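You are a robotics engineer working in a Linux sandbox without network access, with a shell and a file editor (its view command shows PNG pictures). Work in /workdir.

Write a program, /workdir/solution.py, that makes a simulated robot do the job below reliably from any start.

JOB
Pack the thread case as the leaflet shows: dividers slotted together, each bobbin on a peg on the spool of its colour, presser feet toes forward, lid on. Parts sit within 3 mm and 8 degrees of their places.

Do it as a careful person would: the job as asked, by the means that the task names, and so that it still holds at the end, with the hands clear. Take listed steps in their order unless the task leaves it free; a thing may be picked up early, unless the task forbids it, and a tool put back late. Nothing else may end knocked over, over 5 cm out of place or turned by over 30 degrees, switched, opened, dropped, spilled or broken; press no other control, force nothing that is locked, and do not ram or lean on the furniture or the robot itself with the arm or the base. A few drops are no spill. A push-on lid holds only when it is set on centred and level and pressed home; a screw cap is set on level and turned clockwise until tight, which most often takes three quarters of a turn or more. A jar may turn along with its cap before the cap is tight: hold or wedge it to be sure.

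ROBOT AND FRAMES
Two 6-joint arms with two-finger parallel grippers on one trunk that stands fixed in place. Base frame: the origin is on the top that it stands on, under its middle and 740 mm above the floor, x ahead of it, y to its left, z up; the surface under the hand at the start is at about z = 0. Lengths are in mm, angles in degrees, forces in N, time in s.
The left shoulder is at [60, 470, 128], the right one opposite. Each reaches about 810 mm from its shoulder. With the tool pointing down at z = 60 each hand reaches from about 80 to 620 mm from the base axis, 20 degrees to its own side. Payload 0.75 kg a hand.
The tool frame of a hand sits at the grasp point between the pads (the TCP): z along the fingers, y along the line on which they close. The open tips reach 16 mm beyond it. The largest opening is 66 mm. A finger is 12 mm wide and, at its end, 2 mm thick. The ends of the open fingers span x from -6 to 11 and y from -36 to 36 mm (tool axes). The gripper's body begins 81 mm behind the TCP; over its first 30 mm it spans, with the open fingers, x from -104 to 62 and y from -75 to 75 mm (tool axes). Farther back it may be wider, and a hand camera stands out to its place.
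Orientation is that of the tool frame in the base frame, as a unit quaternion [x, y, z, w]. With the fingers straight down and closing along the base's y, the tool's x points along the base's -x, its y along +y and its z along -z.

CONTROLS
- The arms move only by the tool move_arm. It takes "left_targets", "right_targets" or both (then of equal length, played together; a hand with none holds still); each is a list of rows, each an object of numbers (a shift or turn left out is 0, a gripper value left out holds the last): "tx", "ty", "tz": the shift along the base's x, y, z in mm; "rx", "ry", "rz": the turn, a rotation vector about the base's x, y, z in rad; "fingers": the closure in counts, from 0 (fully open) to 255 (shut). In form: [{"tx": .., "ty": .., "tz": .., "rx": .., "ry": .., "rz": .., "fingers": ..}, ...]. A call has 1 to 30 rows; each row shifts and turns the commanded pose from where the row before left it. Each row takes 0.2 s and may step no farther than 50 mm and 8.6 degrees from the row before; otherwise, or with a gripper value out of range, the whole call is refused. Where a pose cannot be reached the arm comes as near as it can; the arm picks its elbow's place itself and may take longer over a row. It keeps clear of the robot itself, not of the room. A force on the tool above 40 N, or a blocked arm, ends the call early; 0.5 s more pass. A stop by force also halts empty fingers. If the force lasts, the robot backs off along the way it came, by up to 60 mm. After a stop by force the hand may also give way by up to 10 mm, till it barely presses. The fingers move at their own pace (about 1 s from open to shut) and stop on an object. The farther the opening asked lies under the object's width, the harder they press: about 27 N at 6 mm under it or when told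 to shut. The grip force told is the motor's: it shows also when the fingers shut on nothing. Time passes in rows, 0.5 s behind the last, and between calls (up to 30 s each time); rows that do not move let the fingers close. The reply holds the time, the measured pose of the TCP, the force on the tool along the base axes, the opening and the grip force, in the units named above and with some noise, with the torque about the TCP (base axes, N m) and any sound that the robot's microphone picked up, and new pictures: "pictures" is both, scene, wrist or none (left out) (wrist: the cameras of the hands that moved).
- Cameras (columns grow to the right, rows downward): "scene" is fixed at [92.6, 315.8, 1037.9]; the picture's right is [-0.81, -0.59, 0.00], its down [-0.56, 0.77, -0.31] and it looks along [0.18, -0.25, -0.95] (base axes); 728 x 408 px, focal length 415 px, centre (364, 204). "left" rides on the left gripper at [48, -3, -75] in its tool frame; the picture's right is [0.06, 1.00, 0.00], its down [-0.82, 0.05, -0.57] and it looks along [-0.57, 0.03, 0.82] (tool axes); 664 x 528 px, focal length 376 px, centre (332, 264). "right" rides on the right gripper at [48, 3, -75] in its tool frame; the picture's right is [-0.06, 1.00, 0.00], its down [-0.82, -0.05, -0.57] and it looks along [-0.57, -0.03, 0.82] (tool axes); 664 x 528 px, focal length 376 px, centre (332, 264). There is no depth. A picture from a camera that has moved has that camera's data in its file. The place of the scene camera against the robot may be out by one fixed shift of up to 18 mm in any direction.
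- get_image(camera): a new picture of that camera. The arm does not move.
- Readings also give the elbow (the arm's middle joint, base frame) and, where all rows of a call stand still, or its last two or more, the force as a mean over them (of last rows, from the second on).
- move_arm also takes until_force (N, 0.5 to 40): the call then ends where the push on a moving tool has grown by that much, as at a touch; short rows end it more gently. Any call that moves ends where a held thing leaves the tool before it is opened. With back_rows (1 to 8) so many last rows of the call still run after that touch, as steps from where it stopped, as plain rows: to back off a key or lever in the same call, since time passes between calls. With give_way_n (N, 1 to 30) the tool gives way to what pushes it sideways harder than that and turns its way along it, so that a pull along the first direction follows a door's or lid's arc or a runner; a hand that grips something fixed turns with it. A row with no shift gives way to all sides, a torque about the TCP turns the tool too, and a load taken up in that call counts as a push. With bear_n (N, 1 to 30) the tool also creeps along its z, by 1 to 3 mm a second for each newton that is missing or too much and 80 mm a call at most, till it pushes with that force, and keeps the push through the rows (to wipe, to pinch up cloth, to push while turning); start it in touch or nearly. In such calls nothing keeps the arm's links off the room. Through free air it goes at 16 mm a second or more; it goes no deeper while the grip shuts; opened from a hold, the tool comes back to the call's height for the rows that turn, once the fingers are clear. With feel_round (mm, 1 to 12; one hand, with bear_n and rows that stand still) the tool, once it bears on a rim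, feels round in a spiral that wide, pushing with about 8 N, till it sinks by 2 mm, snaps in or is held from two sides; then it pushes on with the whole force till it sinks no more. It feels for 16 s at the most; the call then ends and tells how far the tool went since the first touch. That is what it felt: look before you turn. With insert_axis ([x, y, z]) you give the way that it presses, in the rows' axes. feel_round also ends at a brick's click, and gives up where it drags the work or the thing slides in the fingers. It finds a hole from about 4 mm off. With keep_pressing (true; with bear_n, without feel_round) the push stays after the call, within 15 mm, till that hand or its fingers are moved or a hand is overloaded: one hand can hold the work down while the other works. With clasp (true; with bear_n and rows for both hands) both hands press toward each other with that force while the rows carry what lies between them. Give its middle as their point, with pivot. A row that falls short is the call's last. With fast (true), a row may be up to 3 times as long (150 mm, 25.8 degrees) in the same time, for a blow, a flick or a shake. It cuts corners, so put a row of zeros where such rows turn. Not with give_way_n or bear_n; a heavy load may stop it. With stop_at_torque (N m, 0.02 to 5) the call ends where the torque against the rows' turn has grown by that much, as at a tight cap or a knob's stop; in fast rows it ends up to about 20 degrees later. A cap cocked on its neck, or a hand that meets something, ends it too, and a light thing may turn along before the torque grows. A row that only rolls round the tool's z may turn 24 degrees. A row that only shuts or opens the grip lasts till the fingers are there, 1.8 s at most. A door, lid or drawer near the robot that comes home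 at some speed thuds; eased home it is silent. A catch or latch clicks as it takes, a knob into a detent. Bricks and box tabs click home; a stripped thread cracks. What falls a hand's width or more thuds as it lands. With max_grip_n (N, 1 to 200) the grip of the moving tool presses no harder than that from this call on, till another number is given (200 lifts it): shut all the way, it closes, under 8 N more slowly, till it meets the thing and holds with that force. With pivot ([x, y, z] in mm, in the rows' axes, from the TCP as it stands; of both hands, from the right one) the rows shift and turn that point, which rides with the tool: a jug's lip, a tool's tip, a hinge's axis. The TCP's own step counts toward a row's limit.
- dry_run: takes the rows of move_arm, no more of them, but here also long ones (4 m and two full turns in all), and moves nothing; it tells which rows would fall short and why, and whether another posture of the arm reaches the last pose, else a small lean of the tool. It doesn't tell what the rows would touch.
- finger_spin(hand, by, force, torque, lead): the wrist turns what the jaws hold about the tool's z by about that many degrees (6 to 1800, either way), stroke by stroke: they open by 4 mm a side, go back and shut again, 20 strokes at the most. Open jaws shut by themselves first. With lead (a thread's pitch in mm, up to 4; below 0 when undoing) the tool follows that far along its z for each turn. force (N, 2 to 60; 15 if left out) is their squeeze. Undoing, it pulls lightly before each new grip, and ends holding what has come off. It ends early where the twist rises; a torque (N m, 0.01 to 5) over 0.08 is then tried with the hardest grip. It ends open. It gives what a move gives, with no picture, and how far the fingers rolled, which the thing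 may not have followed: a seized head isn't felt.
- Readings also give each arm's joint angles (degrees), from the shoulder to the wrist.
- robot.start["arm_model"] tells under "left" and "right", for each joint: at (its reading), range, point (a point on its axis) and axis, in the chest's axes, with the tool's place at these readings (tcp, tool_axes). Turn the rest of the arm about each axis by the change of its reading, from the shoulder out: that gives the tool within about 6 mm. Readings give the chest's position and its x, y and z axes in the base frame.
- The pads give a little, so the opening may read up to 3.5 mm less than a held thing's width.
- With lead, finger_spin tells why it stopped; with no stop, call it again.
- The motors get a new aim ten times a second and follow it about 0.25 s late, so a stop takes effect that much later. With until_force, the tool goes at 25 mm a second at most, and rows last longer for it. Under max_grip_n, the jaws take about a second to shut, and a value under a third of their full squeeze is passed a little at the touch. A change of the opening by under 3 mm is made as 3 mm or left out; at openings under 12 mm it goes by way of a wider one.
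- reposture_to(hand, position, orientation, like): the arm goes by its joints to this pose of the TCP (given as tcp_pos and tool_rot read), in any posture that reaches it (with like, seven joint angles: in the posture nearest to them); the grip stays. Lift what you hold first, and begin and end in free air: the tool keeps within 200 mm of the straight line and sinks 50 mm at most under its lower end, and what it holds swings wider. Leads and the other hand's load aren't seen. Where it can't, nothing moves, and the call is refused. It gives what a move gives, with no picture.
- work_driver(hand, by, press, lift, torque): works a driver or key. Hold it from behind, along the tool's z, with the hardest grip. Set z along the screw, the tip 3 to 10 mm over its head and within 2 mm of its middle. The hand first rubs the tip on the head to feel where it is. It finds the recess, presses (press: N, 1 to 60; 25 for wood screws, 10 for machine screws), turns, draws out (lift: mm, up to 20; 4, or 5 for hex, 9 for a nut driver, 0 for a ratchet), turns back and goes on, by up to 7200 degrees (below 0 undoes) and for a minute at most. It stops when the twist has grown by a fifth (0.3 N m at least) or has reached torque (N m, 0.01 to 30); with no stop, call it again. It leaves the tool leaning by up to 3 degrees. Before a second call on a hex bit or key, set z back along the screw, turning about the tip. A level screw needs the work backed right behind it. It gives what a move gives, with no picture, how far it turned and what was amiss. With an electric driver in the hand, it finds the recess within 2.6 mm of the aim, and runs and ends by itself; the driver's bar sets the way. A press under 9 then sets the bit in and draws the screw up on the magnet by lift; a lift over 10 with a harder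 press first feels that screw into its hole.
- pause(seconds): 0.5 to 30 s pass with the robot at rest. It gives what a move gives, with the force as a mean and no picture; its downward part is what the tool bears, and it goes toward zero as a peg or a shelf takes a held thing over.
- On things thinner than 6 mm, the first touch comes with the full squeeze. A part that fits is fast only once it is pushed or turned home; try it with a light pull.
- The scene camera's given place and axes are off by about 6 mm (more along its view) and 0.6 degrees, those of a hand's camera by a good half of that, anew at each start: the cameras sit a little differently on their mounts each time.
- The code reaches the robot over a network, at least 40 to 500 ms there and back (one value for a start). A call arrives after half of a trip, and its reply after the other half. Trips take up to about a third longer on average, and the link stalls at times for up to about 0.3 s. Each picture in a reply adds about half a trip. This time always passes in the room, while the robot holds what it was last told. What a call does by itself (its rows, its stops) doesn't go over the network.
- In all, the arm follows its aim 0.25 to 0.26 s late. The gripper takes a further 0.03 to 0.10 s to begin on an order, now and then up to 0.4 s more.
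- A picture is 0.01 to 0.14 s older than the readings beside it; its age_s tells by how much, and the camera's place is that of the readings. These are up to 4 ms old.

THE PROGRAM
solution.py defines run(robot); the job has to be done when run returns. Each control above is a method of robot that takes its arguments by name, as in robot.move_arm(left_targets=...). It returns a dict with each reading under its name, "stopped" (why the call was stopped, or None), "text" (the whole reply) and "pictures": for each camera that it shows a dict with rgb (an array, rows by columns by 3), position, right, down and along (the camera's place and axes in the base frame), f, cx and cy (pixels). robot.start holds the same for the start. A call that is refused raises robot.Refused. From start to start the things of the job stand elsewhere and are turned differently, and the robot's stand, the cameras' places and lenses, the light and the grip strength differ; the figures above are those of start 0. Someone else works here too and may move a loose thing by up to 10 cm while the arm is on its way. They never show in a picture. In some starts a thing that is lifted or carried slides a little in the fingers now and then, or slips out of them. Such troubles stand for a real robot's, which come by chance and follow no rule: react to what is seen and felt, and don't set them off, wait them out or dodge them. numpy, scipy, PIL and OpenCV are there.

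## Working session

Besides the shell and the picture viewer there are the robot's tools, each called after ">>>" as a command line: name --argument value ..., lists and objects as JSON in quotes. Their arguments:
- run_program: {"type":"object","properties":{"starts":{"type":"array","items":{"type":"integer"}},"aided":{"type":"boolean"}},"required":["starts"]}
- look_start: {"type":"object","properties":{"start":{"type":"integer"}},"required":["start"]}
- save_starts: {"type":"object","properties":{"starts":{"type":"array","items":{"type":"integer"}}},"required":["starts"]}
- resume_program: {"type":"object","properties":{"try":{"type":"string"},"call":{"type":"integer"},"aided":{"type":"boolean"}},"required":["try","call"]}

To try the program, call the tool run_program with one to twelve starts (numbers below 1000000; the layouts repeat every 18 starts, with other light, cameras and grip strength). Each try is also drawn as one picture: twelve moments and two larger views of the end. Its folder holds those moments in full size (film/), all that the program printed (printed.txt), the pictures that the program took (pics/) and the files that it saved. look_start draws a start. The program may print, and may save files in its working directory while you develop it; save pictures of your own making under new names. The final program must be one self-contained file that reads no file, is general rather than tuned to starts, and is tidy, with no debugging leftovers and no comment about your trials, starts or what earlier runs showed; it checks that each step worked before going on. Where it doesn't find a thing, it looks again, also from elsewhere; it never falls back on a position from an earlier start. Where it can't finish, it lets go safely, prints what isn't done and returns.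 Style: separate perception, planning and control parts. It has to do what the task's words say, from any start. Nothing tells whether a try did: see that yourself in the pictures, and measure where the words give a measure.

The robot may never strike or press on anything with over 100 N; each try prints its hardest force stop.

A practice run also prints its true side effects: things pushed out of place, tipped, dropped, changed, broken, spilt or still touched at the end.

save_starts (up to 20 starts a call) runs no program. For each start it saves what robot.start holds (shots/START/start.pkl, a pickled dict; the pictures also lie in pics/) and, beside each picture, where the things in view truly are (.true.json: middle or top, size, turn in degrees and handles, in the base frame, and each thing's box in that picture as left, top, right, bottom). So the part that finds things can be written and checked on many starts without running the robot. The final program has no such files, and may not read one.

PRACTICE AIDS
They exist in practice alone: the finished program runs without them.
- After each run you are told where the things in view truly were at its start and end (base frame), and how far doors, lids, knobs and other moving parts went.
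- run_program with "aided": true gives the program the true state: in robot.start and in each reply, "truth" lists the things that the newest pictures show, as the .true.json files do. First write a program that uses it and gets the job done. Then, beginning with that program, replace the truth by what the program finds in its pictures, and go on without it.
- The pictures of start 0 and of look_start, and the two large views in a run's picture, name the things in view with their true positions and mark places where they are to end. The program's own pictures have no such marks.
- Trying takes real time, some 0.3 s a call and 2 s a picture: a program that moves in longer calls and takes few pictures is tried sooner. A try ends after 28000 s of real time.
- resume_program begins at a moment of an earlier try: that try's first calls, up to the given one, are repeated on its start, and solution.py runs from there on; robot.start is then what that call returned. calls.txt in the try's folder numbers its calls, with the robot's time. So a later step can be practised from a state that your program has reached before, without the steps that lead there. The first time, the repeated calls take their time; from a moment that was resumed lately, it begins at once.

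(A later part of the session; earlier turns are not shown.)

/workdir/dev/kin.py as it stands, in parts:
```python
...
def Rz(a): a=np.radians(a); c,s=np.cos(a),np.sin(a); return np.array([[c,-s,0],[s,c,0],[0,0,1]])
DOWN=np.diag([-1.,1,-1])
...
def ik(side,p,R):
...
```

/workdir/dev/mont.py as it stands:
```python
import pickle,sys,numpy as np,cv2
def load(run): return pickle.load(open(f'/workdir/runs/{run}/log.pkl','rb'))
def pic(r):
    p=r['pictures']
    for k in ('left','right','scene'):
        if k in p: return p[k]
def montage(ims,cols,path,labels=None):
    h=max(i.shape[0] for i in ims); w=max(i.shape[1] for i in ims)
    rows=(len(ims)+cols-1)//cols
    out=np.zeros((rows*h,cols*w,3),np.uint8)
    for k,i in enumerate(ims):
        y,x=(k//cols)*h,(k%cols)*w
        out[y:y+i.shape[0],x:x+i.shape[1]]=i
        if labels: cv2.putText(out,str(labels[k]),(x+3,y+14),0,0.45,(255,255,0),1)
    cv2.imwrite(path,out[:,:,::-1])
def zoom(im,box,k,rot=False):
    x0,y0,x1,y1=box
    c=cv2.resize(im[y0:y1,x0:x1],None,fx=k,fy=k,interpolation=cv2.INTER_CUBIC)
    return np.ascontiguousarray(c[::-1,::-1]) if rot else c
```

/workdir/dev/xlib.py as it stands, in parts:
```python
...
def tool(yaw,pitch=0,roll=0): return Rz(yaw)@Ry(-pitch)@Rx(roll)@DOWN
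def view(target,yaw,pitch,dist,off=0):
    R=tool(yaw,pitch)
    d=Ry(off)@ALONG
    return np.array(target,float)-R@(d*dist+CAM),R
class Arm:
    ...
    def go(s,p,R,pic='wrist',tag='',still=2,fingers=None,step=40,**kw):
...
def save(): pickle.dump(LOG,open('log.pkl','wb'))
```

View /workdir/v/a.png

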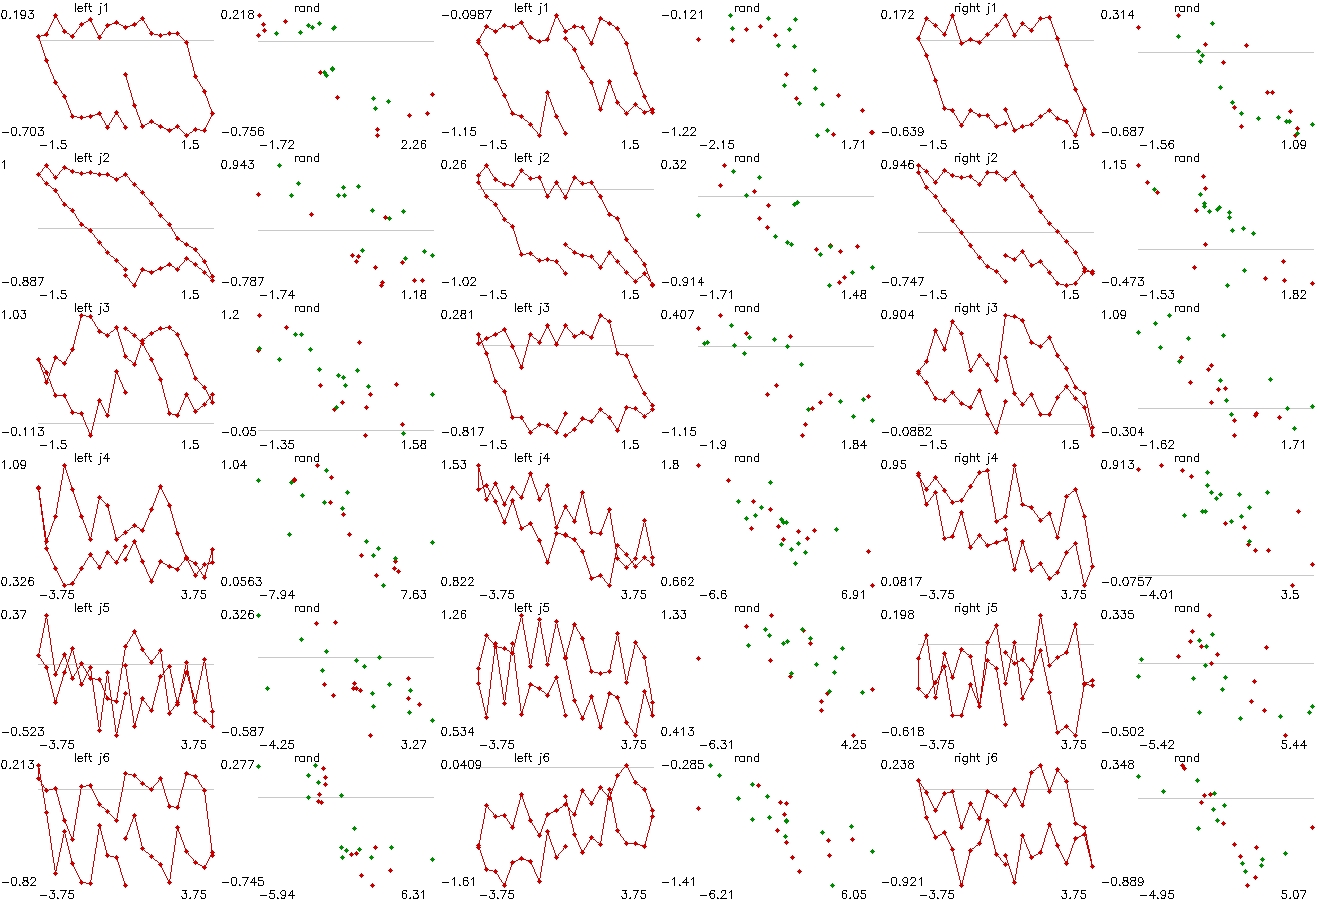

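```bash
cd /workdir/dev; python3 - <<'EOF'
from mont import *; from plot import *; from kin import *
np.set_printoptions(suppress=True,linewidth=200,precision=2)
L=[r for r in load('005_start0') if 'q' in r]
def meas(r,s):
    q=ik(s,r[s+'_tcp_pos'],Rot.from_quat(r[s+'_tool_rot']).as_matrix()); return q
prev=None
for r in L[8:34]+L[67:71]:
    q=meas(r,'left'); qj=np.delete(r['left_joint angles'],2)
    if prev is not None: print(r['tag'],(r['q'][0]-prev[2])[:1],q-prev[0],qj-prev[1],np.array(r['left_ft_force']),r['clock'])
    prev=q,qj,r['q'][0]
EOF
```

```text
tri [0.15] [0.14 0.02 0.21 0.44 0.31 0.33] [0.1 0.1 0.1 0.4 0.4 0.4] [ 0.6 -0.8  3.4] 17.4
tri [0.15] [0.28 0.03 0.24 0.38 0.33 0.5 ] [0.3 0.  0.3 0.3 0.3 0.4] [ 2.  -1.8  3.2] 18.2
tri [0.] [ 0.    0.05 -0.07  0.09  0.11 -0.03] [0.  0.  0.  0.1 0.  0. ] [2.  0.3 2.7] 19.1
tri [-0.15] [ 0.01  0.09 -0.01 -0.56  0.01  0.19] [ 0.   0.1  0.  -0.5  0.1  0.1] [0.1 2.5 1.8] 19.9
tri [-0.15] [-0.03  0.04 -0.06 -0.29 -0.69 -0.26] [ 0.   0.   0.  -0.3 -0.8 -0.2] [ 1.3 -4.8  2.2] 20.8
tri [-0.15] [ 0.1  -0.06  0.08 -0.34 -0.16 -0.35] [ 0.   0.  -0.1 -0.2  0.  -0.5] [-2.   2.2 -0.6] 21.6
tri [-0.15] [-0.09 -0.06  0.04 -0.21 -0.6  -0.67] [ 0.   0.   0.  -0.4 -0.6 -0.5] [-0.7  0.7 -0.6] 22.6
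tri [-0.15] [-0.15  0.07 -0.08 -0.2  -0.46 -0.36] [-0.1  0.   0.  -0.2 -0.4 -0.3] [ 1.  -4.  -0.3] 23.4
tri [-0.15] [-0.16 -0.01 -0.15 -0.26  0.09 -0.14] [-0.2  0.  -0.2 -0.3  0.  -0.3] [-4.1  4.4 -3.9] 24.3
tri [-0.15] [-0.14  0.04 -0.21 -0.52 -0.46 -0.47] [-0.1  0.  -0.1 -0.4 -0.5 -0.4] [-2.4  2.4 -4.9] 25.1
tri [-0.15] [-0.04  0.02 -0.21 -0.51 -0.28 -0.33] [-0.1  0.  -0.2 -0.6 -0.4 -0.3] [-1.6 -1.2 -2.7] 26.0
tri [-0.15] [-0.19 -0.02 -0.38 -0.34 -0.24 -0.3 ] [-0.1  0.  -0.4 -0.4 -0.1 -0.3] [-1.3  0.2 -3.5] 26.8
tri [-0.15] [-0.17 -0.   -0.07 -0.42 -0.49 -0.36] [-0.2  0.  -0.1 -0.4 -0.5 -0.3] [ 0.2 -3.  -3.6] 27.7
tri [-0.15] [-0.12 -0.23  0.12 -0.42 -0.78 -0.78] [-0.2 -0.1  0.  -0.3 -0.6 -0.8] [ 2.2 -5.7 -1.1] 28.5
tri [-0.15] [-0.17 -0.08 -0.22 -0.16 -0.35 -0.3 ] [-0.1 -0.2 -0.1 -0.3 -0.5 -0.3] [ 1.2 -4.1 -2.7] 29.4
tri [-0.15] [-0.24 -0.14 -0.11 -0.32 -0.23 -0.32] [-0.3 -0.1 -0.1 -0.2 -0.3 -0.4] [ 1.4 -1.7 -4.1] 30.2
tri [-0.15] [-0.02 -0.12 -0.01 -0.64 -0.37 -0.21] [ 0.  -0.1 -0.1 -0.7 -0.3 -0.2] [-0.4 -1.  -4.3] 31.1
tri [-0.15] [-0.19 -0.17 -0.14 -0.23 -0.27 -0.39] [-0.2 -0.2 -0.2 -0.2 -0.2 -0.3] [ 0.2  0.3 -5.4] 31.9
tri [-0.15] [-0.24 -0.11 -0.48 -0.2  -0.48 -0.83] [-0.2 -0.1 -0.4 -0.2 -0.5 -0.8] [ 3.4 -6.9 -2.3] 32.9
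tri [-0.15] [-0.12 -0.09 -0.29 -0.22 -0.2  -0.21] [-0.2 -0.2 -0.2 -0.2 -0.3 -0.3] [-1.1  0.4 -5.3] 33.7
tri [-0.15] [-0.02 -0.3  -0.09 -0.7  -0.52 -0.1 ] [ 0.  -0.2 -0.2 -0.7 -0.4 -0.2] [ 2.7 -5.1 -1.8] 34.5
tri [-0.15] [-0.29  0.05 -0.39 -0.54  0.06 -0.39] [-0.3  0.  -0.3 -0.5  0.  -0.4] [-1.8  0.5 -4. ] 35.5
tri [-0.15] [-0.17 -0.3   0.08 -0.03 -0.68 -0.27] [-0.1 -0.2  0.  -0.1 -0.7 -0.2] [ 1.5 -3.2 -2.9] 36.3
tri [0.] [ 0.    0.   -0.   -0.01  0.    0.11] [0. 0. 0. 0. 0. 0.] [ 0.6 -3.  -2.6] 37.2
tri [0.15] [-0.03  0.01  0.03 -0.01  0.29 -0.04] [0.  0.  0.  0.  0.3 0. ] [ 1.6 -1.4 -2.2] 38.0
rand [0.9] [1.17 0.85 0.6  1.2  4.45 4.39] [1.1 0.8 0.6 1.2 4.5 4.4] [-6.7 12.2 -4.1] 74.7
still [0.] [-0.01  0.01  0.02 -0.08  0.05 -0.01] [0.  0.1 0.  0.  0.1 0. ] [-7.  11.8 -4. ] 75.6
still [0.] [0. 0. 0. 0. 0. 0.] [0. 0. 0. 0. 0. 0.] [-7.  10.9 -4.1] 76.4
still [0.] [0. 0. 0. 0. 0. 0.] [0. 0. 0. 0. 0. 0.] [-7.  11.6 -3.6] 77.3
```

```bash
cd /workdir; cat > solution.py <<'EOF'
import sys; sys.path.insert(0,'/workdir/dev')
from xlib import *
def run(robot):
    L=Arm(robot,'left'); R=Arm(robot,'right')
    T={t['name']:t for t in robot.start['truth']}
    c=np.array(T['thread case']['centre'])
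    rng=np.random.default_rng(1)
    R.go([250,-400,230],DOWN,pic='none'); L.go([250,400,230],DOWN,pic='both',tag='scene')
    for A,sg in ((L,1),(R,-1)):
        A.go([200,sg*200,170],tool(0,-10),pic='none')
        for f in (0,60,100,160,200,230,255):
            A.go(A.p,A.R,fingers=f,tag='fing',still=4)
        A.go(A.p,A.R,fingers=0,pic='none')
        shots=[]
        while len(shots)<36:
            yaw=rng.uniform(-110,110)-sg*60
            p,Rm=view(c+[rng.normal(0,20),rng.normal(0,20),0],yaw,rng.uniform(-30,25),rng.uniform(200,330),off=rng.uniform(0,12))
            Rm=Rot.from_rotvec(Rz(yaw)[:,0]*np.radians(rng.uniform(-20,20))).as_matrix()@Rm
            q=ik(A.side,p,Rm)
            if q is None or q[2]<28 or abs(q[5])>150 or q[4]>120 or p[2]<135 or p[0]>450 or p[0]<130: continue
            shots.append((yaw*sg,p,Rm))
        shots.sort(key=lambda s:-s[0])
        for _,p,Rm in shots: A.go(p,Rm,tag='cal')
        A.go([250,sg*200,230],tool(-sg*80),pic='none')
        if sg<0:
            A.go([400,-120,230],tool(0,15),pic='none')
            for t,d in (([585,-20,45],170),([640,-40,115],170),([640,40,115],190),([700,-30,190],220)):
                A.go(*view(t,15,15 if t[2]<100 else 30,d),tag='leaf')
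            A.go([400,-120,230],tool(0,15),pic='none')
        A.go([250,sg*400,230],DOWN,pic='none')
    save()
EOF
```

```text
(no output)
```

>>> run_program --starts '[0,4]' --aided true

```text
start 0: the program ran to its end; ended at 190 s after 99 calls; force stops 0; side effects: none; picture: runs/006_start0/film.png
truly, at the start (base frame, mm): thread case middle [347.0, 40.0, 15.0], turned -92.0 degrees; long divider middle [446.0, 374.0, 22.0], turned -88.0 degrees; short divider middle [366.0, 372.0, 22.0], turned -88.0 degrees; short divider middle [406.0, 373.0, 22.0], turned -88.0 degrees; red spool middle [432.0, 192.0, 29.0], turned 88.0 degrees; bobbin peg middle [243.0, 43.0, 19.0], turned -1.0 degrees; red bobbin middle [299.0, 281.0, 30.0], turned -78.0 degrees; teal spool middle [328.0, 201.0, 29.0], turned -170.0 degrees; bobbin peg middle [313.0, -210.0, 19.0], turned 67.0 degrees; teal bobbin middle [275.0, 395.0, 30.0], turned -78.0 degrees; purple spool middle [117.0, 176.0, 29.0], turned -143.0 degrees; bobbin peg middle [241.0, 211.0, 19.0], turned -79.0 degrees; purple bobbin middle [287.0, 338.0, 30.0], turned -78.0 degrees; foot block middle [298.0, -285.0, 19.0], turned -78.0 degrees; gold presser foot middle [455.0, -80.0, 19.0], turned 175.0 degrees; white presser foot middle [181.0, -178.0, 19.0], turned 65.0 degrees
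truly, at the end (base frame, mm): thread case middle [347.0, 40.0, 15.0], turned -92.0 degrees; long divider middle [446.0, 374.0, 22.0], turned -88.0 degrees; short divider middle [366.0, 372.0, 22.0], turned -88.0 degrees; short divider middle [406.0, 373.0, 22.0], turned -88.0 degrees; red spool middle [432.0, 192.0, 29.0], turned 88.0 degrees; bobbin peg middle [243.0, 43.0, 19.0], turned -1.0 degrees; red bobbin middle [299.0, 281.0, 30.0], turned -78.0 degrees; teal spool middle [328.0, 201.0, 29.0], turned -170.0 degrees; bobbin peg middle [313.0, -210.0, 19.0], turned 67.0 degrees; teal bobbin middle [275.0, 395.0, 30.0], turned -78.0 degrees; purple spool middle [117.0, 176.0, 29.0], turned -143.0 degrees; bobbin peg middle [241.0, 211.0, 19.0], turned -79.0 degrees; purple bobbin middle [287.0, 338.0, 30.0], turned -78.0 degrees; foot block middle [298.0, -285.0, 19.0], turned -78.0 degrees; gold presser foot middle [455.0, -80.0, 19.0], turned 175.0 degrees; white presser foot middle [181.0, -178.0, 19.0], turned 65.0 degrees
.3 198.8] err [-2.4  0.6 -0.1] [0.2 0.6 0.1] None 
69 cal right [241.7 -36.3 141. ] err [ 1.7  0.1 -4.4] [-0.7  0.7  0.3] None 
70 cal right [204.3 -70.  170.7] err [-2.1  1.5 -1.4] [-0.1  0.6  0.4] None 
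71 cal right [274.  -32.5 216.1] err [-3.7  1.   0.9] [0.5 1.  0.4] None 
72 cal right [249.1 -27.4 159.9] err [-2.3  2.3 -5.9] [-0.5  1.2 -0.1] None 
73 cal right [316.8 -32.1 145.2] err [-1.6 -2.3  0.9] [-0.2  0.9 -0.5] None 
74 cal right [249.2 -42.1 180.5] err [ 1.1  1.2 -6.1] [-0.5  1.3 -0.5] None 
75 cal right [ 284.8 -123.6  141.6] err [-1.6  0.3 -1.8] [-0.2  1.6  0.2] None 
76 cal right [318.9 -97.3 197. ] err [-0.5 -3.5 -0.1] [0.  1.7 0.5] None 
77 cal right [313.9 -84.1 174.9] err [-1.9  0.5  6.6] [0.8 1.1 0.3] None 
78 cal right [ 315.7 -112.2  184. ] err [-3.2 -1.2  0.8] [-0.3  1.7  0.1] None 
79 cal right [353.8 -30.1 145.1] err [ 0.6 -2.2 -1.1] [0.  1.9 0.1] None 
80 cal right [323.8 -93.2 194.5] err [ 3.6  2.  -5. ] [-0.3  2.2  0. ] None 
81 cal right [303.5 -84.6 197.7] err [ 3.7  0.6 -4.7] [-0.8  2.2 -0.7] None 
82 cal right [329.9 -66.7 139.8] err [ 1.5 -2.  -5.2] [-0.6  2.2  0.5] None 
83 cal right [354.5 -79.9 189.8] err [-2.   1.1  0.5] [-0.5  2.   0. ] None 
84 cal right [ 389.1 -114.4  168.4] err [ 1.1  0.6 -6.6] [-0.7  2.5 -0. ] None 
85 cal right [305.2 -43.3 141.5] err [-2.3  0.2  0.6] [-0.5  2.2 -0.3] None 
86 cal right [ 355.8 -110.2  188.1] err [ 1.6  1.1 -7.1] [-1.2  2.5 -0.6] None 
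87 cal right [356.3 -31.1 223.7] err [0.  1.  4.3] [0.2 2.1 0.3] None 
88 cal right [381.6 -59.2 146.6] err [-2.5  3.3 -9. ] [-1.5  3.   0.2] None 
89 cal right [399.4 -51.1 156.5] err [-4.   0.1 -1.5] [-1.1  2.1  0.4] None 
90 cal right [438.5 -61.1 150.1] err [-4.7  0.9 -1.6] [-1.3  2.7  0.5] None 
91 cal right [423.3  -8.5 211.6] err [ 0.2  1.7 -2. ] [-1.3  2.2  0.4] None 
92 cal right [423.8 -68.2 170.6] err [  1.3   2.4 -11.7] [-1.8  2.8 -0.2] None 
93 cal right [421.2   8.4 163.6] err [-0.7 -0.8 -2.7] [-2.1  2.3 -0.2] None 
94  right [ 250. -200.  230.] err [2.3 2.5 1.3] [-0.   1.5  0. ] None 
95  right [ 400. -120.  230.] err [-4.1  2.7 -1. ] [0.1 0.2 0.7] None 
UNREACH leaf [523.27567888 -36.538982    94.54937191]
96 leaf right [568.  -59.3 146.3] err [-3.6  2.4 -4.6] [0.4 0.6 0.6] None 
UNREACH leaf [550.5346635   16.02783533 154.82485263]
UNREACH leaf [584.34934705 -60.98849906 242.57907756]
97  right [ 400. -120.  230.] err [ 3.7  3.3 -6. ] [-0.2  0.4  0.3] None 
98  right [ 250. -400.  230.] err [-0.8  3.7  6.1] [ 1.1 -0.6 -0.1] None

start 4: the program ran to its end; ended at 198 s after 99 calls; force stops 0; side effects: none; picture: runs/006_start4/film.png
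truly, at the start (base frame, mm): thread case middle [240.0, -12.0, 15.0], turned -8.0 degrees; long divider middle [446.0, 199.0, 22.0], turned -97.0 degrees; short divider middle [366.0, 209.0, 22.0], turned -97.0 degrees; short divider middle [406.0, 204.0, 22.0], turned -97.0 degrees; red spool middle [191.0, 367.0, 29.0], turned 121.0 degrees; bobbin peg middle [344.0, -202.0, 19.0], turned -120.0 degrees; red bobbin middle [257.0, 161.0, 30.0], turned -101.0 degrees; teal spool middle [347.0, -141.0, 29.0], turned 11.0 degrees; bobbin peg middle [401.0, -4.0, 19.0], turned 40.0 degrees; teal bobbin middle [279.0, 274.0, 30.0], turned -101.0 degrees; purple spool middle [184.0, 164.0, 29.0], turned -175.0 degrees; bobbin peg middle [168.0, -144.0, 19.0], turned -151.0 degrees; purple bobbin middle [268.0, 218.0, 30.0], turned -101.0 degrees; foot block middle [257.0, -287.0, 19.0], turned -76.0 degrees; gold presser foot middle [393.0, -85.0, 19.0], turned -126.0 degrees; white presser foot middle [83.0, -169.0, 19.0], turned -147.0 degrees
truly, at the end (base frame, mm): thread case middle [240.0, -12.0, 15.0], turned -8.0 degrees; long divider middle [446.0, 199.0, 22.0], turned -97.0 degrees; short divider middle [366.0, 209.0, 22.0], turned -97.0 degrees; short divider middle [406.0, 204.0, 22.0], turned -97.0 degrees; red spool middle [191.0, 367.0, 29.0], turned 121.0 degrees; bobbin peg middle [344.0, -202.0, 19.0], turned -120.0 degrees; red bobbin middle [257.0, 161.0, 30.0], turned -101.0 degrees; teal spool middle [347.0, -141.0, 29.0], turned 11.0 degrees; bobbin peg middle [401.0, -4.0, 19.0], turned 40.0 degrees; teal bobbin middle [279.0, 274.0, 30.0], turned -101.0 degrees; purple spool middle [184.0, 164.0, 29.0], turned -175.0 degrees; bobbin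 peg middle [168.0, -144.0, 19.0], turned -151.0 degrees; purple bobbin middle [268.0, 218.0, 30.0], turned -101.0 degrees; foot block middle [257.0, -287.0, 19.0], turned -76.0 degrees; gold presser foot middle [393.0, -85.0, 19.0], turned -126.0 degrees; white presser foot middle [83.0, -169.0, 19.0], turned -147.0 degrees
 1.8 -0.8  0.4] [0.2 0.1 0.2] None 
69 cal right [173.8 -46.9 212.7] err [ 2.3 -2.8  3. ] [ 0.4  0.1 -0.1] None 
70 cal right [226.1 -46.3 152.4] err [-1.  -2.5  3.5] [ 0.2  0.1 -0.7] None 
71 cal right [260.7 -40.9 151.5] err [-0.7  0.4 -5. ] [-0.4  1.  -0.4] None 
72 cal right [142.1 -79.4 159.9] err [ 1.  -1.   0.6] [0.1 0.8 0.1] None 
73 cal right [209.8 -84.1 145.2] err [-1.6 -3.9  3.4] [ 0.4  1.  -0.6] None 
74 cal right [142.2 -94.1 180.5] err [ 3.2 -0.6  2.2] [ 0.   1.  -0.1] None 
75 cal right [ 177.8 -175.6  141.6] err [-1.2 -0.7  5.1] [0.2 1.2 0.5] None 
76 cal right [ 206.9 -136.1  174.9] err [ 0.6 -5.4  2.7] [ 0.3  1.8 -0.4] None 
77 cal right [246.8 -82.1 145.1] err [-4.  -3.7  2.4] [-0.2  1.7 -0.1] None 
78 cal right [ 216.8 -145.2  194.5] err [2.4 0.7 2.4] [-0.1  1.6 -0.1] None 
79 cal right [ 247.5 -131.9  189.8] err [-2.3 -2.9  3.7] [-0.6  1.9 -0.1] None 
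80 cal right [ 282.1 -166.4  168.4] err [ 0.9 -0.4  1.4] [-0.4  2.4  0.2] None 
81 cal right [198.2 -95.3 141.5] err [-0.5 -4.5  4. ] [-0.5  2.1 -0.5] None 
82 cal right [ 248.8 -162.2  188.1] err [0.2 1.1 0.7] [-0.8  2.3 -0.2] None 
83 cal right [249.3 -83.1 223.7] err [-0.3 -3.1  2.8] [-0.7  2.3  0.1] None 
84 cal right [254.5 -29.7 149.1] err [-0.6 -3.1  1.7] [-0.6  2.3 -0.2] None 
85 cal right [268.1 -37.  204.7] err [-0.3 -0.3 -9.1] [-2.2  2.3 -0.5] None 
86 cal right [ 292.4 -103.1  156.5] err [ 0.5 -0.4 -1.8] [-1.5  2.6  0.3] None 
87 cal right [235.9   5.5 147.5] err [-0.2 -1.9  1.9] [-1.2  2.1  0.1] None 
88 cal right [325.5 -99.2 140.8] err [-0.5 -2.   1. ] [-1.8  2.3 -0.1] None 
89 cal right [316.3 -60.5 211.6] err [ 1.8  0.6 -4.4] [-2.3  2.5  0.6] None 
90 cal right [ 371.5 -105.   160.1] err [-1.5 -1.5  3. ] [-1.7  2.5  0.1] None 
91 cal right [204.2  -4.3 167. ] err [-1.3 -0.3  2.9] [-1.9  1.5 -1. ] None 
92 cal right [347.  -82.7 186.5] err [ 0.  -1.9  3. ] [-2.   2.2 -0.6] None 
93 cal right [329.3 -40.  175.9] err [ 3.1 -1.1 -5.8] [-3.3  2.4 -0.6] None 
94  right [ 250. -200.  230.] err [-0.5  2.4  4.1] [0.  2.1 0.6] None 
95  right [ 400. -120.  230.] err [-5.1  1.   1. ] [0.3 0.3 1.1] None 
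UNREACH leaf [523.27567888 -36.538982    94.54937191]
96 leaf right [568.  -59.3 146.3] err [-4.  -0.  -2.2] [0.5 0.7 0.6] None 
UNREACH leaf [550.5346635   16.02783533 154.82485263]
UNREACH leaf [584.34934705 -60.98849906 242.57907756]
97  right [ 400. -120.  230.] err [ 3.1  0.4 -4. ] [-0.2  0.4  0.6] None 
98  right [ 250. -400.  230.] err [-0.6  1.7  8.9] [ 1.1 -0.5 -0.1] None
```

```bash
cd /workdir/dev; python3 -c "
from mont import *
L=load('006_start0')
F=[r for r in L if r['tag']=='fing']
print([(r['left_finger_gap'],r['right_finger_gap']) for r in F])
ims=[cv2.resize(zoom(pic(F[i])['rgb'],(0,0,664,528),1,True),None,fx=.66,fy=.66,interpolation=cv2.INTER_AREA) for i in (1,3,5,6,12)]
ims.append(zoom(pic([r for r in L if r['tag']=='leaf'][0])['rgb'],(190,20,482,252),1.5,True))
montage(ims,3,'../v/a.png')
"
```

```text
[(65.9, 65.9), (49.9, 65.9), (40.0, 65.9), (25.0, 65.9), (14.1, 65.9), (6.1, 65.9), (0.0, 65.9), (65.9, 65.9), (65.9, 49.9), (65.9, 40.0), (65.9, 25.0), (65.9, 14.1), (65.9, 6.1), (65.9, 0.0)]
```

View /workdir/v/a.png

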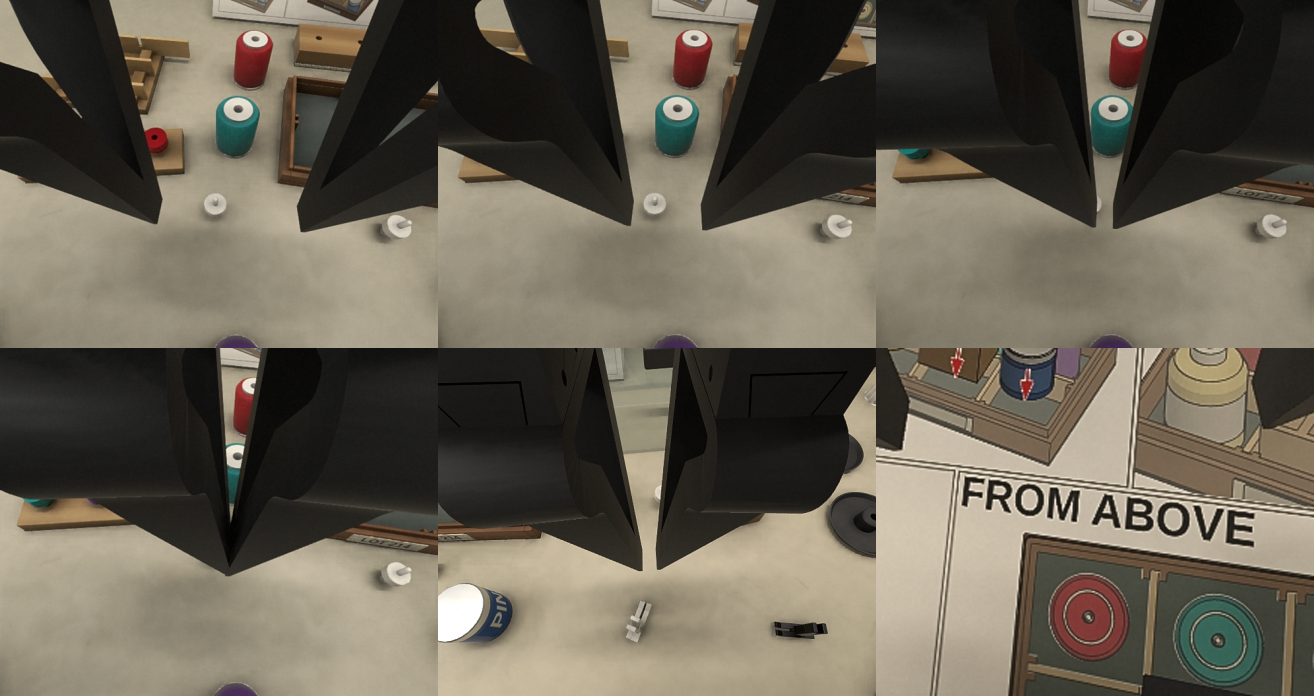

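```bash
cd /workdir/dev; python3 -c "
from mont import *
L=load('004_start0')
def g(im): return (255*(im/255.)**.6).astype(np.uint8)
ims=[g(zoom(pic(L[10])['rgb'],(390,80,530,200),3,True)),g(zoom(pic(L[10])['rgb'],(270,200,410,320),3,True)),g(zoom(pic(L[7])['rgb'],(240,210,380,330),3,True)),
g(zoom(pic(L[7])['rgb'],(470,60,610,180),3,True)),g(zoom(pic(L[6])['rgb'],(300,300,440,420),3,True)),g(zoom(pic(L[20])['rgb'],(260,300,400,420),3,True))]
montage(ims,3,'../v/a.png')
"
```

```text
(no output)
```

View /workdir/v/a.png

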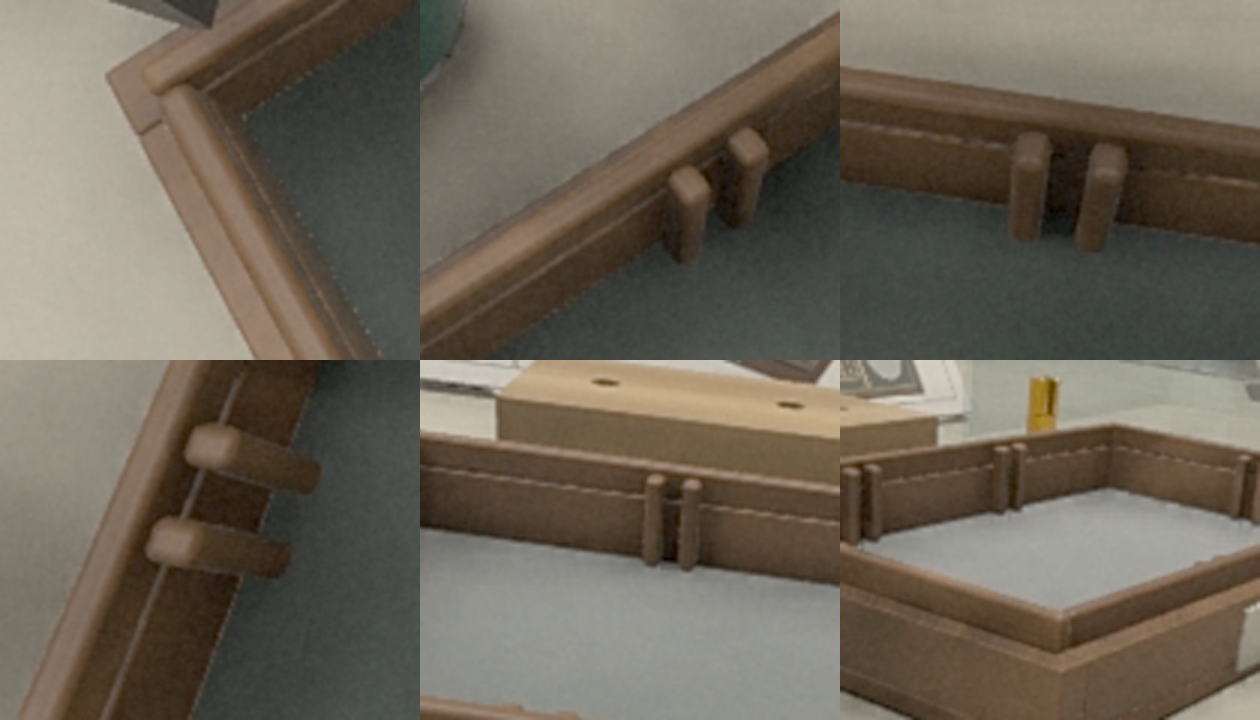

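```bash
cd /workdir
cat > dev/p0_geom.py <<'EOF'
import cv2
import numpy as np
from scipy import ndimage
from scipy.spatial.transform import Rotation


# ============================================================================
# Geometry
# ============================================================================

def spin(axis, degrees):
    """Rotation matrix about coordinate axis 0, 1 or 2."""
    c, s = np.cos(np.radians(degrees)), np.sin(np.radians(degrees))
    i, j = (axis + 1) % 3, (axis + 2) % 3
    m = np.eye(3)
    m[i, i], m[i, j], m[j, i], m[j, j] = c, -s, s, c
    return m


def pose(position=(0, 0, 0), rotation=None):
    t = np.eye(4)
    t[:3, 3] = position
    if rotation is not None:
        t[:3, :3] = rotation
    return t


def standing(x, y, z=0.0, yaw=0.0):
    return pose((x, y, z), spin(2, yaw))


def inverse(t):
    return pose(-t[:3, :3].T @ t[:3, 3], t[:3, :3].T)


def apply(t, points):
    return np.asarray(points, float) @ t[:3, :3].T + t[:3, 3]


def nudge(step):
    """Pose of a step: shift in mm, then rotation vector in degrees."""
    return pose(step[:3], cv2.Rodrigues(np.radians(np.asarray(step[3:], float)))[0])


def step_of(t):
    return np.r_[t[:3, 3], Rotation.from_matrix(t[:3, :3]).as_rotvec(degrees=True)]


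def carry_step(t):
    """Matrix that turns a small step in frame t into the same step in its parent frame."""
    r, m = t[:3, :3], np.zeros((6, 6))
    m[:3, :3] = m[3:, 3:] = r
    m[:3, 3:] = np.cross(t[:3, 3], r.T).T * np.pi / 180
    return m


def yaw_of(t):
    return float(np.degrees(np.arctan2(t[1, 0], t[0, 0])))


def tilt_of(t):
    return float(np.degrees(np.arccos(np.clip(t[2, 2], -1, 1))))


def unit(v):
    v = np.asarray(v, float)
    return v / np.maximum(np.linalg.norm(v, axis=-1, keepdims=True), 1e-9)


def wrap(degrees, period=360.0):
    return (degrees + period / 2) % period - period / 2


class Shape:
    """A rigid body made of boxes and of cones that stand along its z axis.

    A box is ((x0, x1), (y0, y1), (z0, z1), colour[, pose]), a cone (z0, z1, r0, r1, colour).
    """

    def __init__(self, boxes=(), cones=()):
        spans = np.array([np.sort(b[:3]) for b in boxes], float).reshape(-1, 3, 2)
        frames = [(b[4] if len(b) > 4 else np.eye(4)) @ pose(s.mean(1)) for b, s in zip(boxes, spans)]
        self.frames = np.array(frames).reshape(-1, 4, 4)
        self.halves = (spans[:, :, 1] - spans[:, :, 0]) / 2
        self.cones = np.array([c[:4] for c in cones], float).reshape(-1, 4)
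        self.colours = np.array([b[3] for b in boxes] + [c[4] for c in cones], float)
        corners = np.array([(i, j, k) for i in (-1, 1) for j in (-1, 1) for k in (-1, 1)])
        ring = np.array([(np.cos(a), np.sin(a)) for a in np.arange(12) * np.pi / 6])
        self.hull = np.vstack([apply(f, corners * h) for f, h in zip(self.frames, self.halves)]
                              + [np.c_[ring * r, np.full(12, z)] for c in self.cones for z, r in (c[::2], c[1::2])])
        self.middle = (self.hull.min(0) + self.hull.max(0)) / 2
        self.radius = np.linalg.norm(self.hull - self.middle, axis=1).max()
        self.height = self.hull[:, 2].max()
        self.round = not boxes

    def cast(self, eye, rays):
        """First hit of each ray from the eye: distance in ray lengths, normal and colour."""
        depths, normals = [], []
        if len(self.halves):
            turn = self.frames[:, :3, :3]
            start = np.einsum('mij,mi->mj', turn, eye - self.frames[:, :3, 3])[:, None]
            way = rays @ turn + 1e-12
            reach = self.halves[:, None] * np.sign(way)
            enter, leave = (-reach - start) / way, (reach - start) / way
            face, near = enter.argmax(2), enter.max(2)
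            depths.append(np.where((near < leave.min(2)) & (near > 0), near, np.inf))
            facing = -np.sign(np.take_along_axis(way, face[..., None], 2))
            normals.append(turn[np.arange(len(turn))[:, None], :, face] * facing)
        if len(self.cones):
            z0, z1, r0, r1 = self.cones.T[:, :, None]
            slope = (r1 - r0) / (z1 - z0)
            r_eye, r_way = r0 + slope * (eye[2] - z0), slope * rays[:, 2]
            a = (rays[:, :2] ** 2).sum(1) - r_way ** 2 + 1e-12
            b = rays[:, :2] @ eye[:2] - r_eye * r_way
            square = b * b - a * (eye[:2] @ eye[:2] - r_eye ** 2)
            side = (-b - np.sqrt(np.abs(square))) / a
            z = eye[2] + side * rays[:, 2]
            side = np.where((square > 0) & (side > 0) & (z > z0) & (z < z1), side, np.inf)
            falling = rays[:, 2] < 0
            cap = (np.where(falling, z1, z0) - eye[2]) / (rays[:, 2] + 1e-12)
            on_cap = np.linalg.norm(eye[:2] + cap[..., None] * rays[:, :2], axis=2) < np.where(falling, r1, r0)
            cap = np.where(on_cap & (cap > 0), cap, np.inf)
            outward = unit(eye[:2] + np.minimum(side, 1e6)[..., None] * rays[:, :2])
            wall = unit(np.dstack([outward, np.broadcast_to(-slope, side.shape)]))
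            depths.append(np.minimum(side, cap))
            normals.append(np.where((cap < side)[..., None], np.outer(np.where(falling, 1, -1), (0, 0, 1)), wall))
        depths, normals = np.vstack(depths), np.vstack(normals)
        first, each = depths.argmin(0), np.arange(len(rays))
        return depths[first, each], normals[first, each], self.colours[first]

    def edges(self, eye, spacing):
        """Points along all edges and outlines as seen from the eye, their tangents and their solids."""
        found = []

        def line(a, b, solid):
            n = int(np.linalg.norm(b - a) / spacing + 0.5)
            share = (np.arange(n)[:, None] + 0.5) / max(n, 1)
            found.append(np.c_[a + share * (b - a), np.tile(unit(b - a), (n, 1)), np.full(n, solid)])

        for solid, (frame, half) in enumerate(zip(self.frames, self.halves)):
            seen = apply(inverse(frame), eye)
            for axis in np.flatnonzero(half > spacing / 4):
                for signs in ((-1, -1), (-1, 1), (1, -1), (1, 1)):
                    side = np.insert(signs, axis, 0)
                    if np.any(seen * side > half):
                        along = np.eye(3)[axis]
                        line(*apply(frame, [(side - along) * half, (side + along) * half]), solid)
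        bearing, distance = np.arctan2(eye[1], eye[0]), np.hypot(eye[0], eye[1])
        for solid, (z0, z1, r0, r1) in enumerate(self.cones, len(self.halves)):
            for z, r in ((z0, r0), (z1, r1))[z1 - z0 < 0.5:]:
                a = np.linspace(0, 2 * np.pi, int(2 * np.pi * r / spacing) + 2)[1:]
                found.append(np.c_[r * np.cos(a), r * np.sin(a), a * 0 + z, -np.sin(a), np.cos(a), a * 0, a * 0 + solid])
            graze = (r0 + (r1 - r0) / (z1 - z0) * (eye[2] - z0)) / max(distance, 1e-6)
            if abs(graze) < 1:
                for a in (bearing - np.arccos(graze), bearing + np.arccos(graze)):
                    line(*(np.array([r * np.cos(a), r * np.sin(a), z]) for z, r in ((z0, r0), (z1, r1))), solid)
        found = np.vstack(found)
        return found[:, :3], found[:, 3:6], found[:, 6].astype(int)

    def distance(self, points):
        """Distance of each point from the body, negative inside."""
        gaps = []
        if len(self.halves):
            local = (points - self.frames[:, None, :3, 3]) @ self.frames[:, :3, :3]
            gaps.append(np.abs(local) - self.halves[:, None])
        if len(self.cones):
            z0, z1, r0, r1 = self.cones.T[:, :, None]
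            z = points[:, 2]
            out = np.hypot(points[:, 0], points[:, 1]) - r0 - (r1 - r0) * np.clip((z - z0) / (z1 - z0), 0, 1)
            gaps.append(np.dstack([out, np.maximum(z0 - z, z - z1), np.full(out.shape, -1e3)]))
        gaps = np.vstack(gaps)
        return (np.linalg.norm(np.maximum(gaps, 0), axis=2) + np.minimum(gaps.max(2), 0)).min(0)
EOF
cd dev; python3 -c "
from mont import *
L=load('006_start0')
F=[r for r in L if r['tag']=='fing']
def g(im): return (255*(im/255.)**.5).astype(np.uint8)
ims=[g(pic(F[i])['rgb']) for i in (2,11)]
for im in ims:
  for x in range(0,664,50): cv2.line(im,(x,0),(x,6),(255,255,0)); cv2.putText(im,str(x),(x,16),0,.3,(255,255,0))
  for y in range(0,528,50): cv2.line(im,(0,y),(6,y),(255,255,0)); cv2.putText(im,str(y),(8,y+3),0,.3,(255,255,0))
montage(ims,2,'../v/a.png')
"
```

```text
(no output)
```

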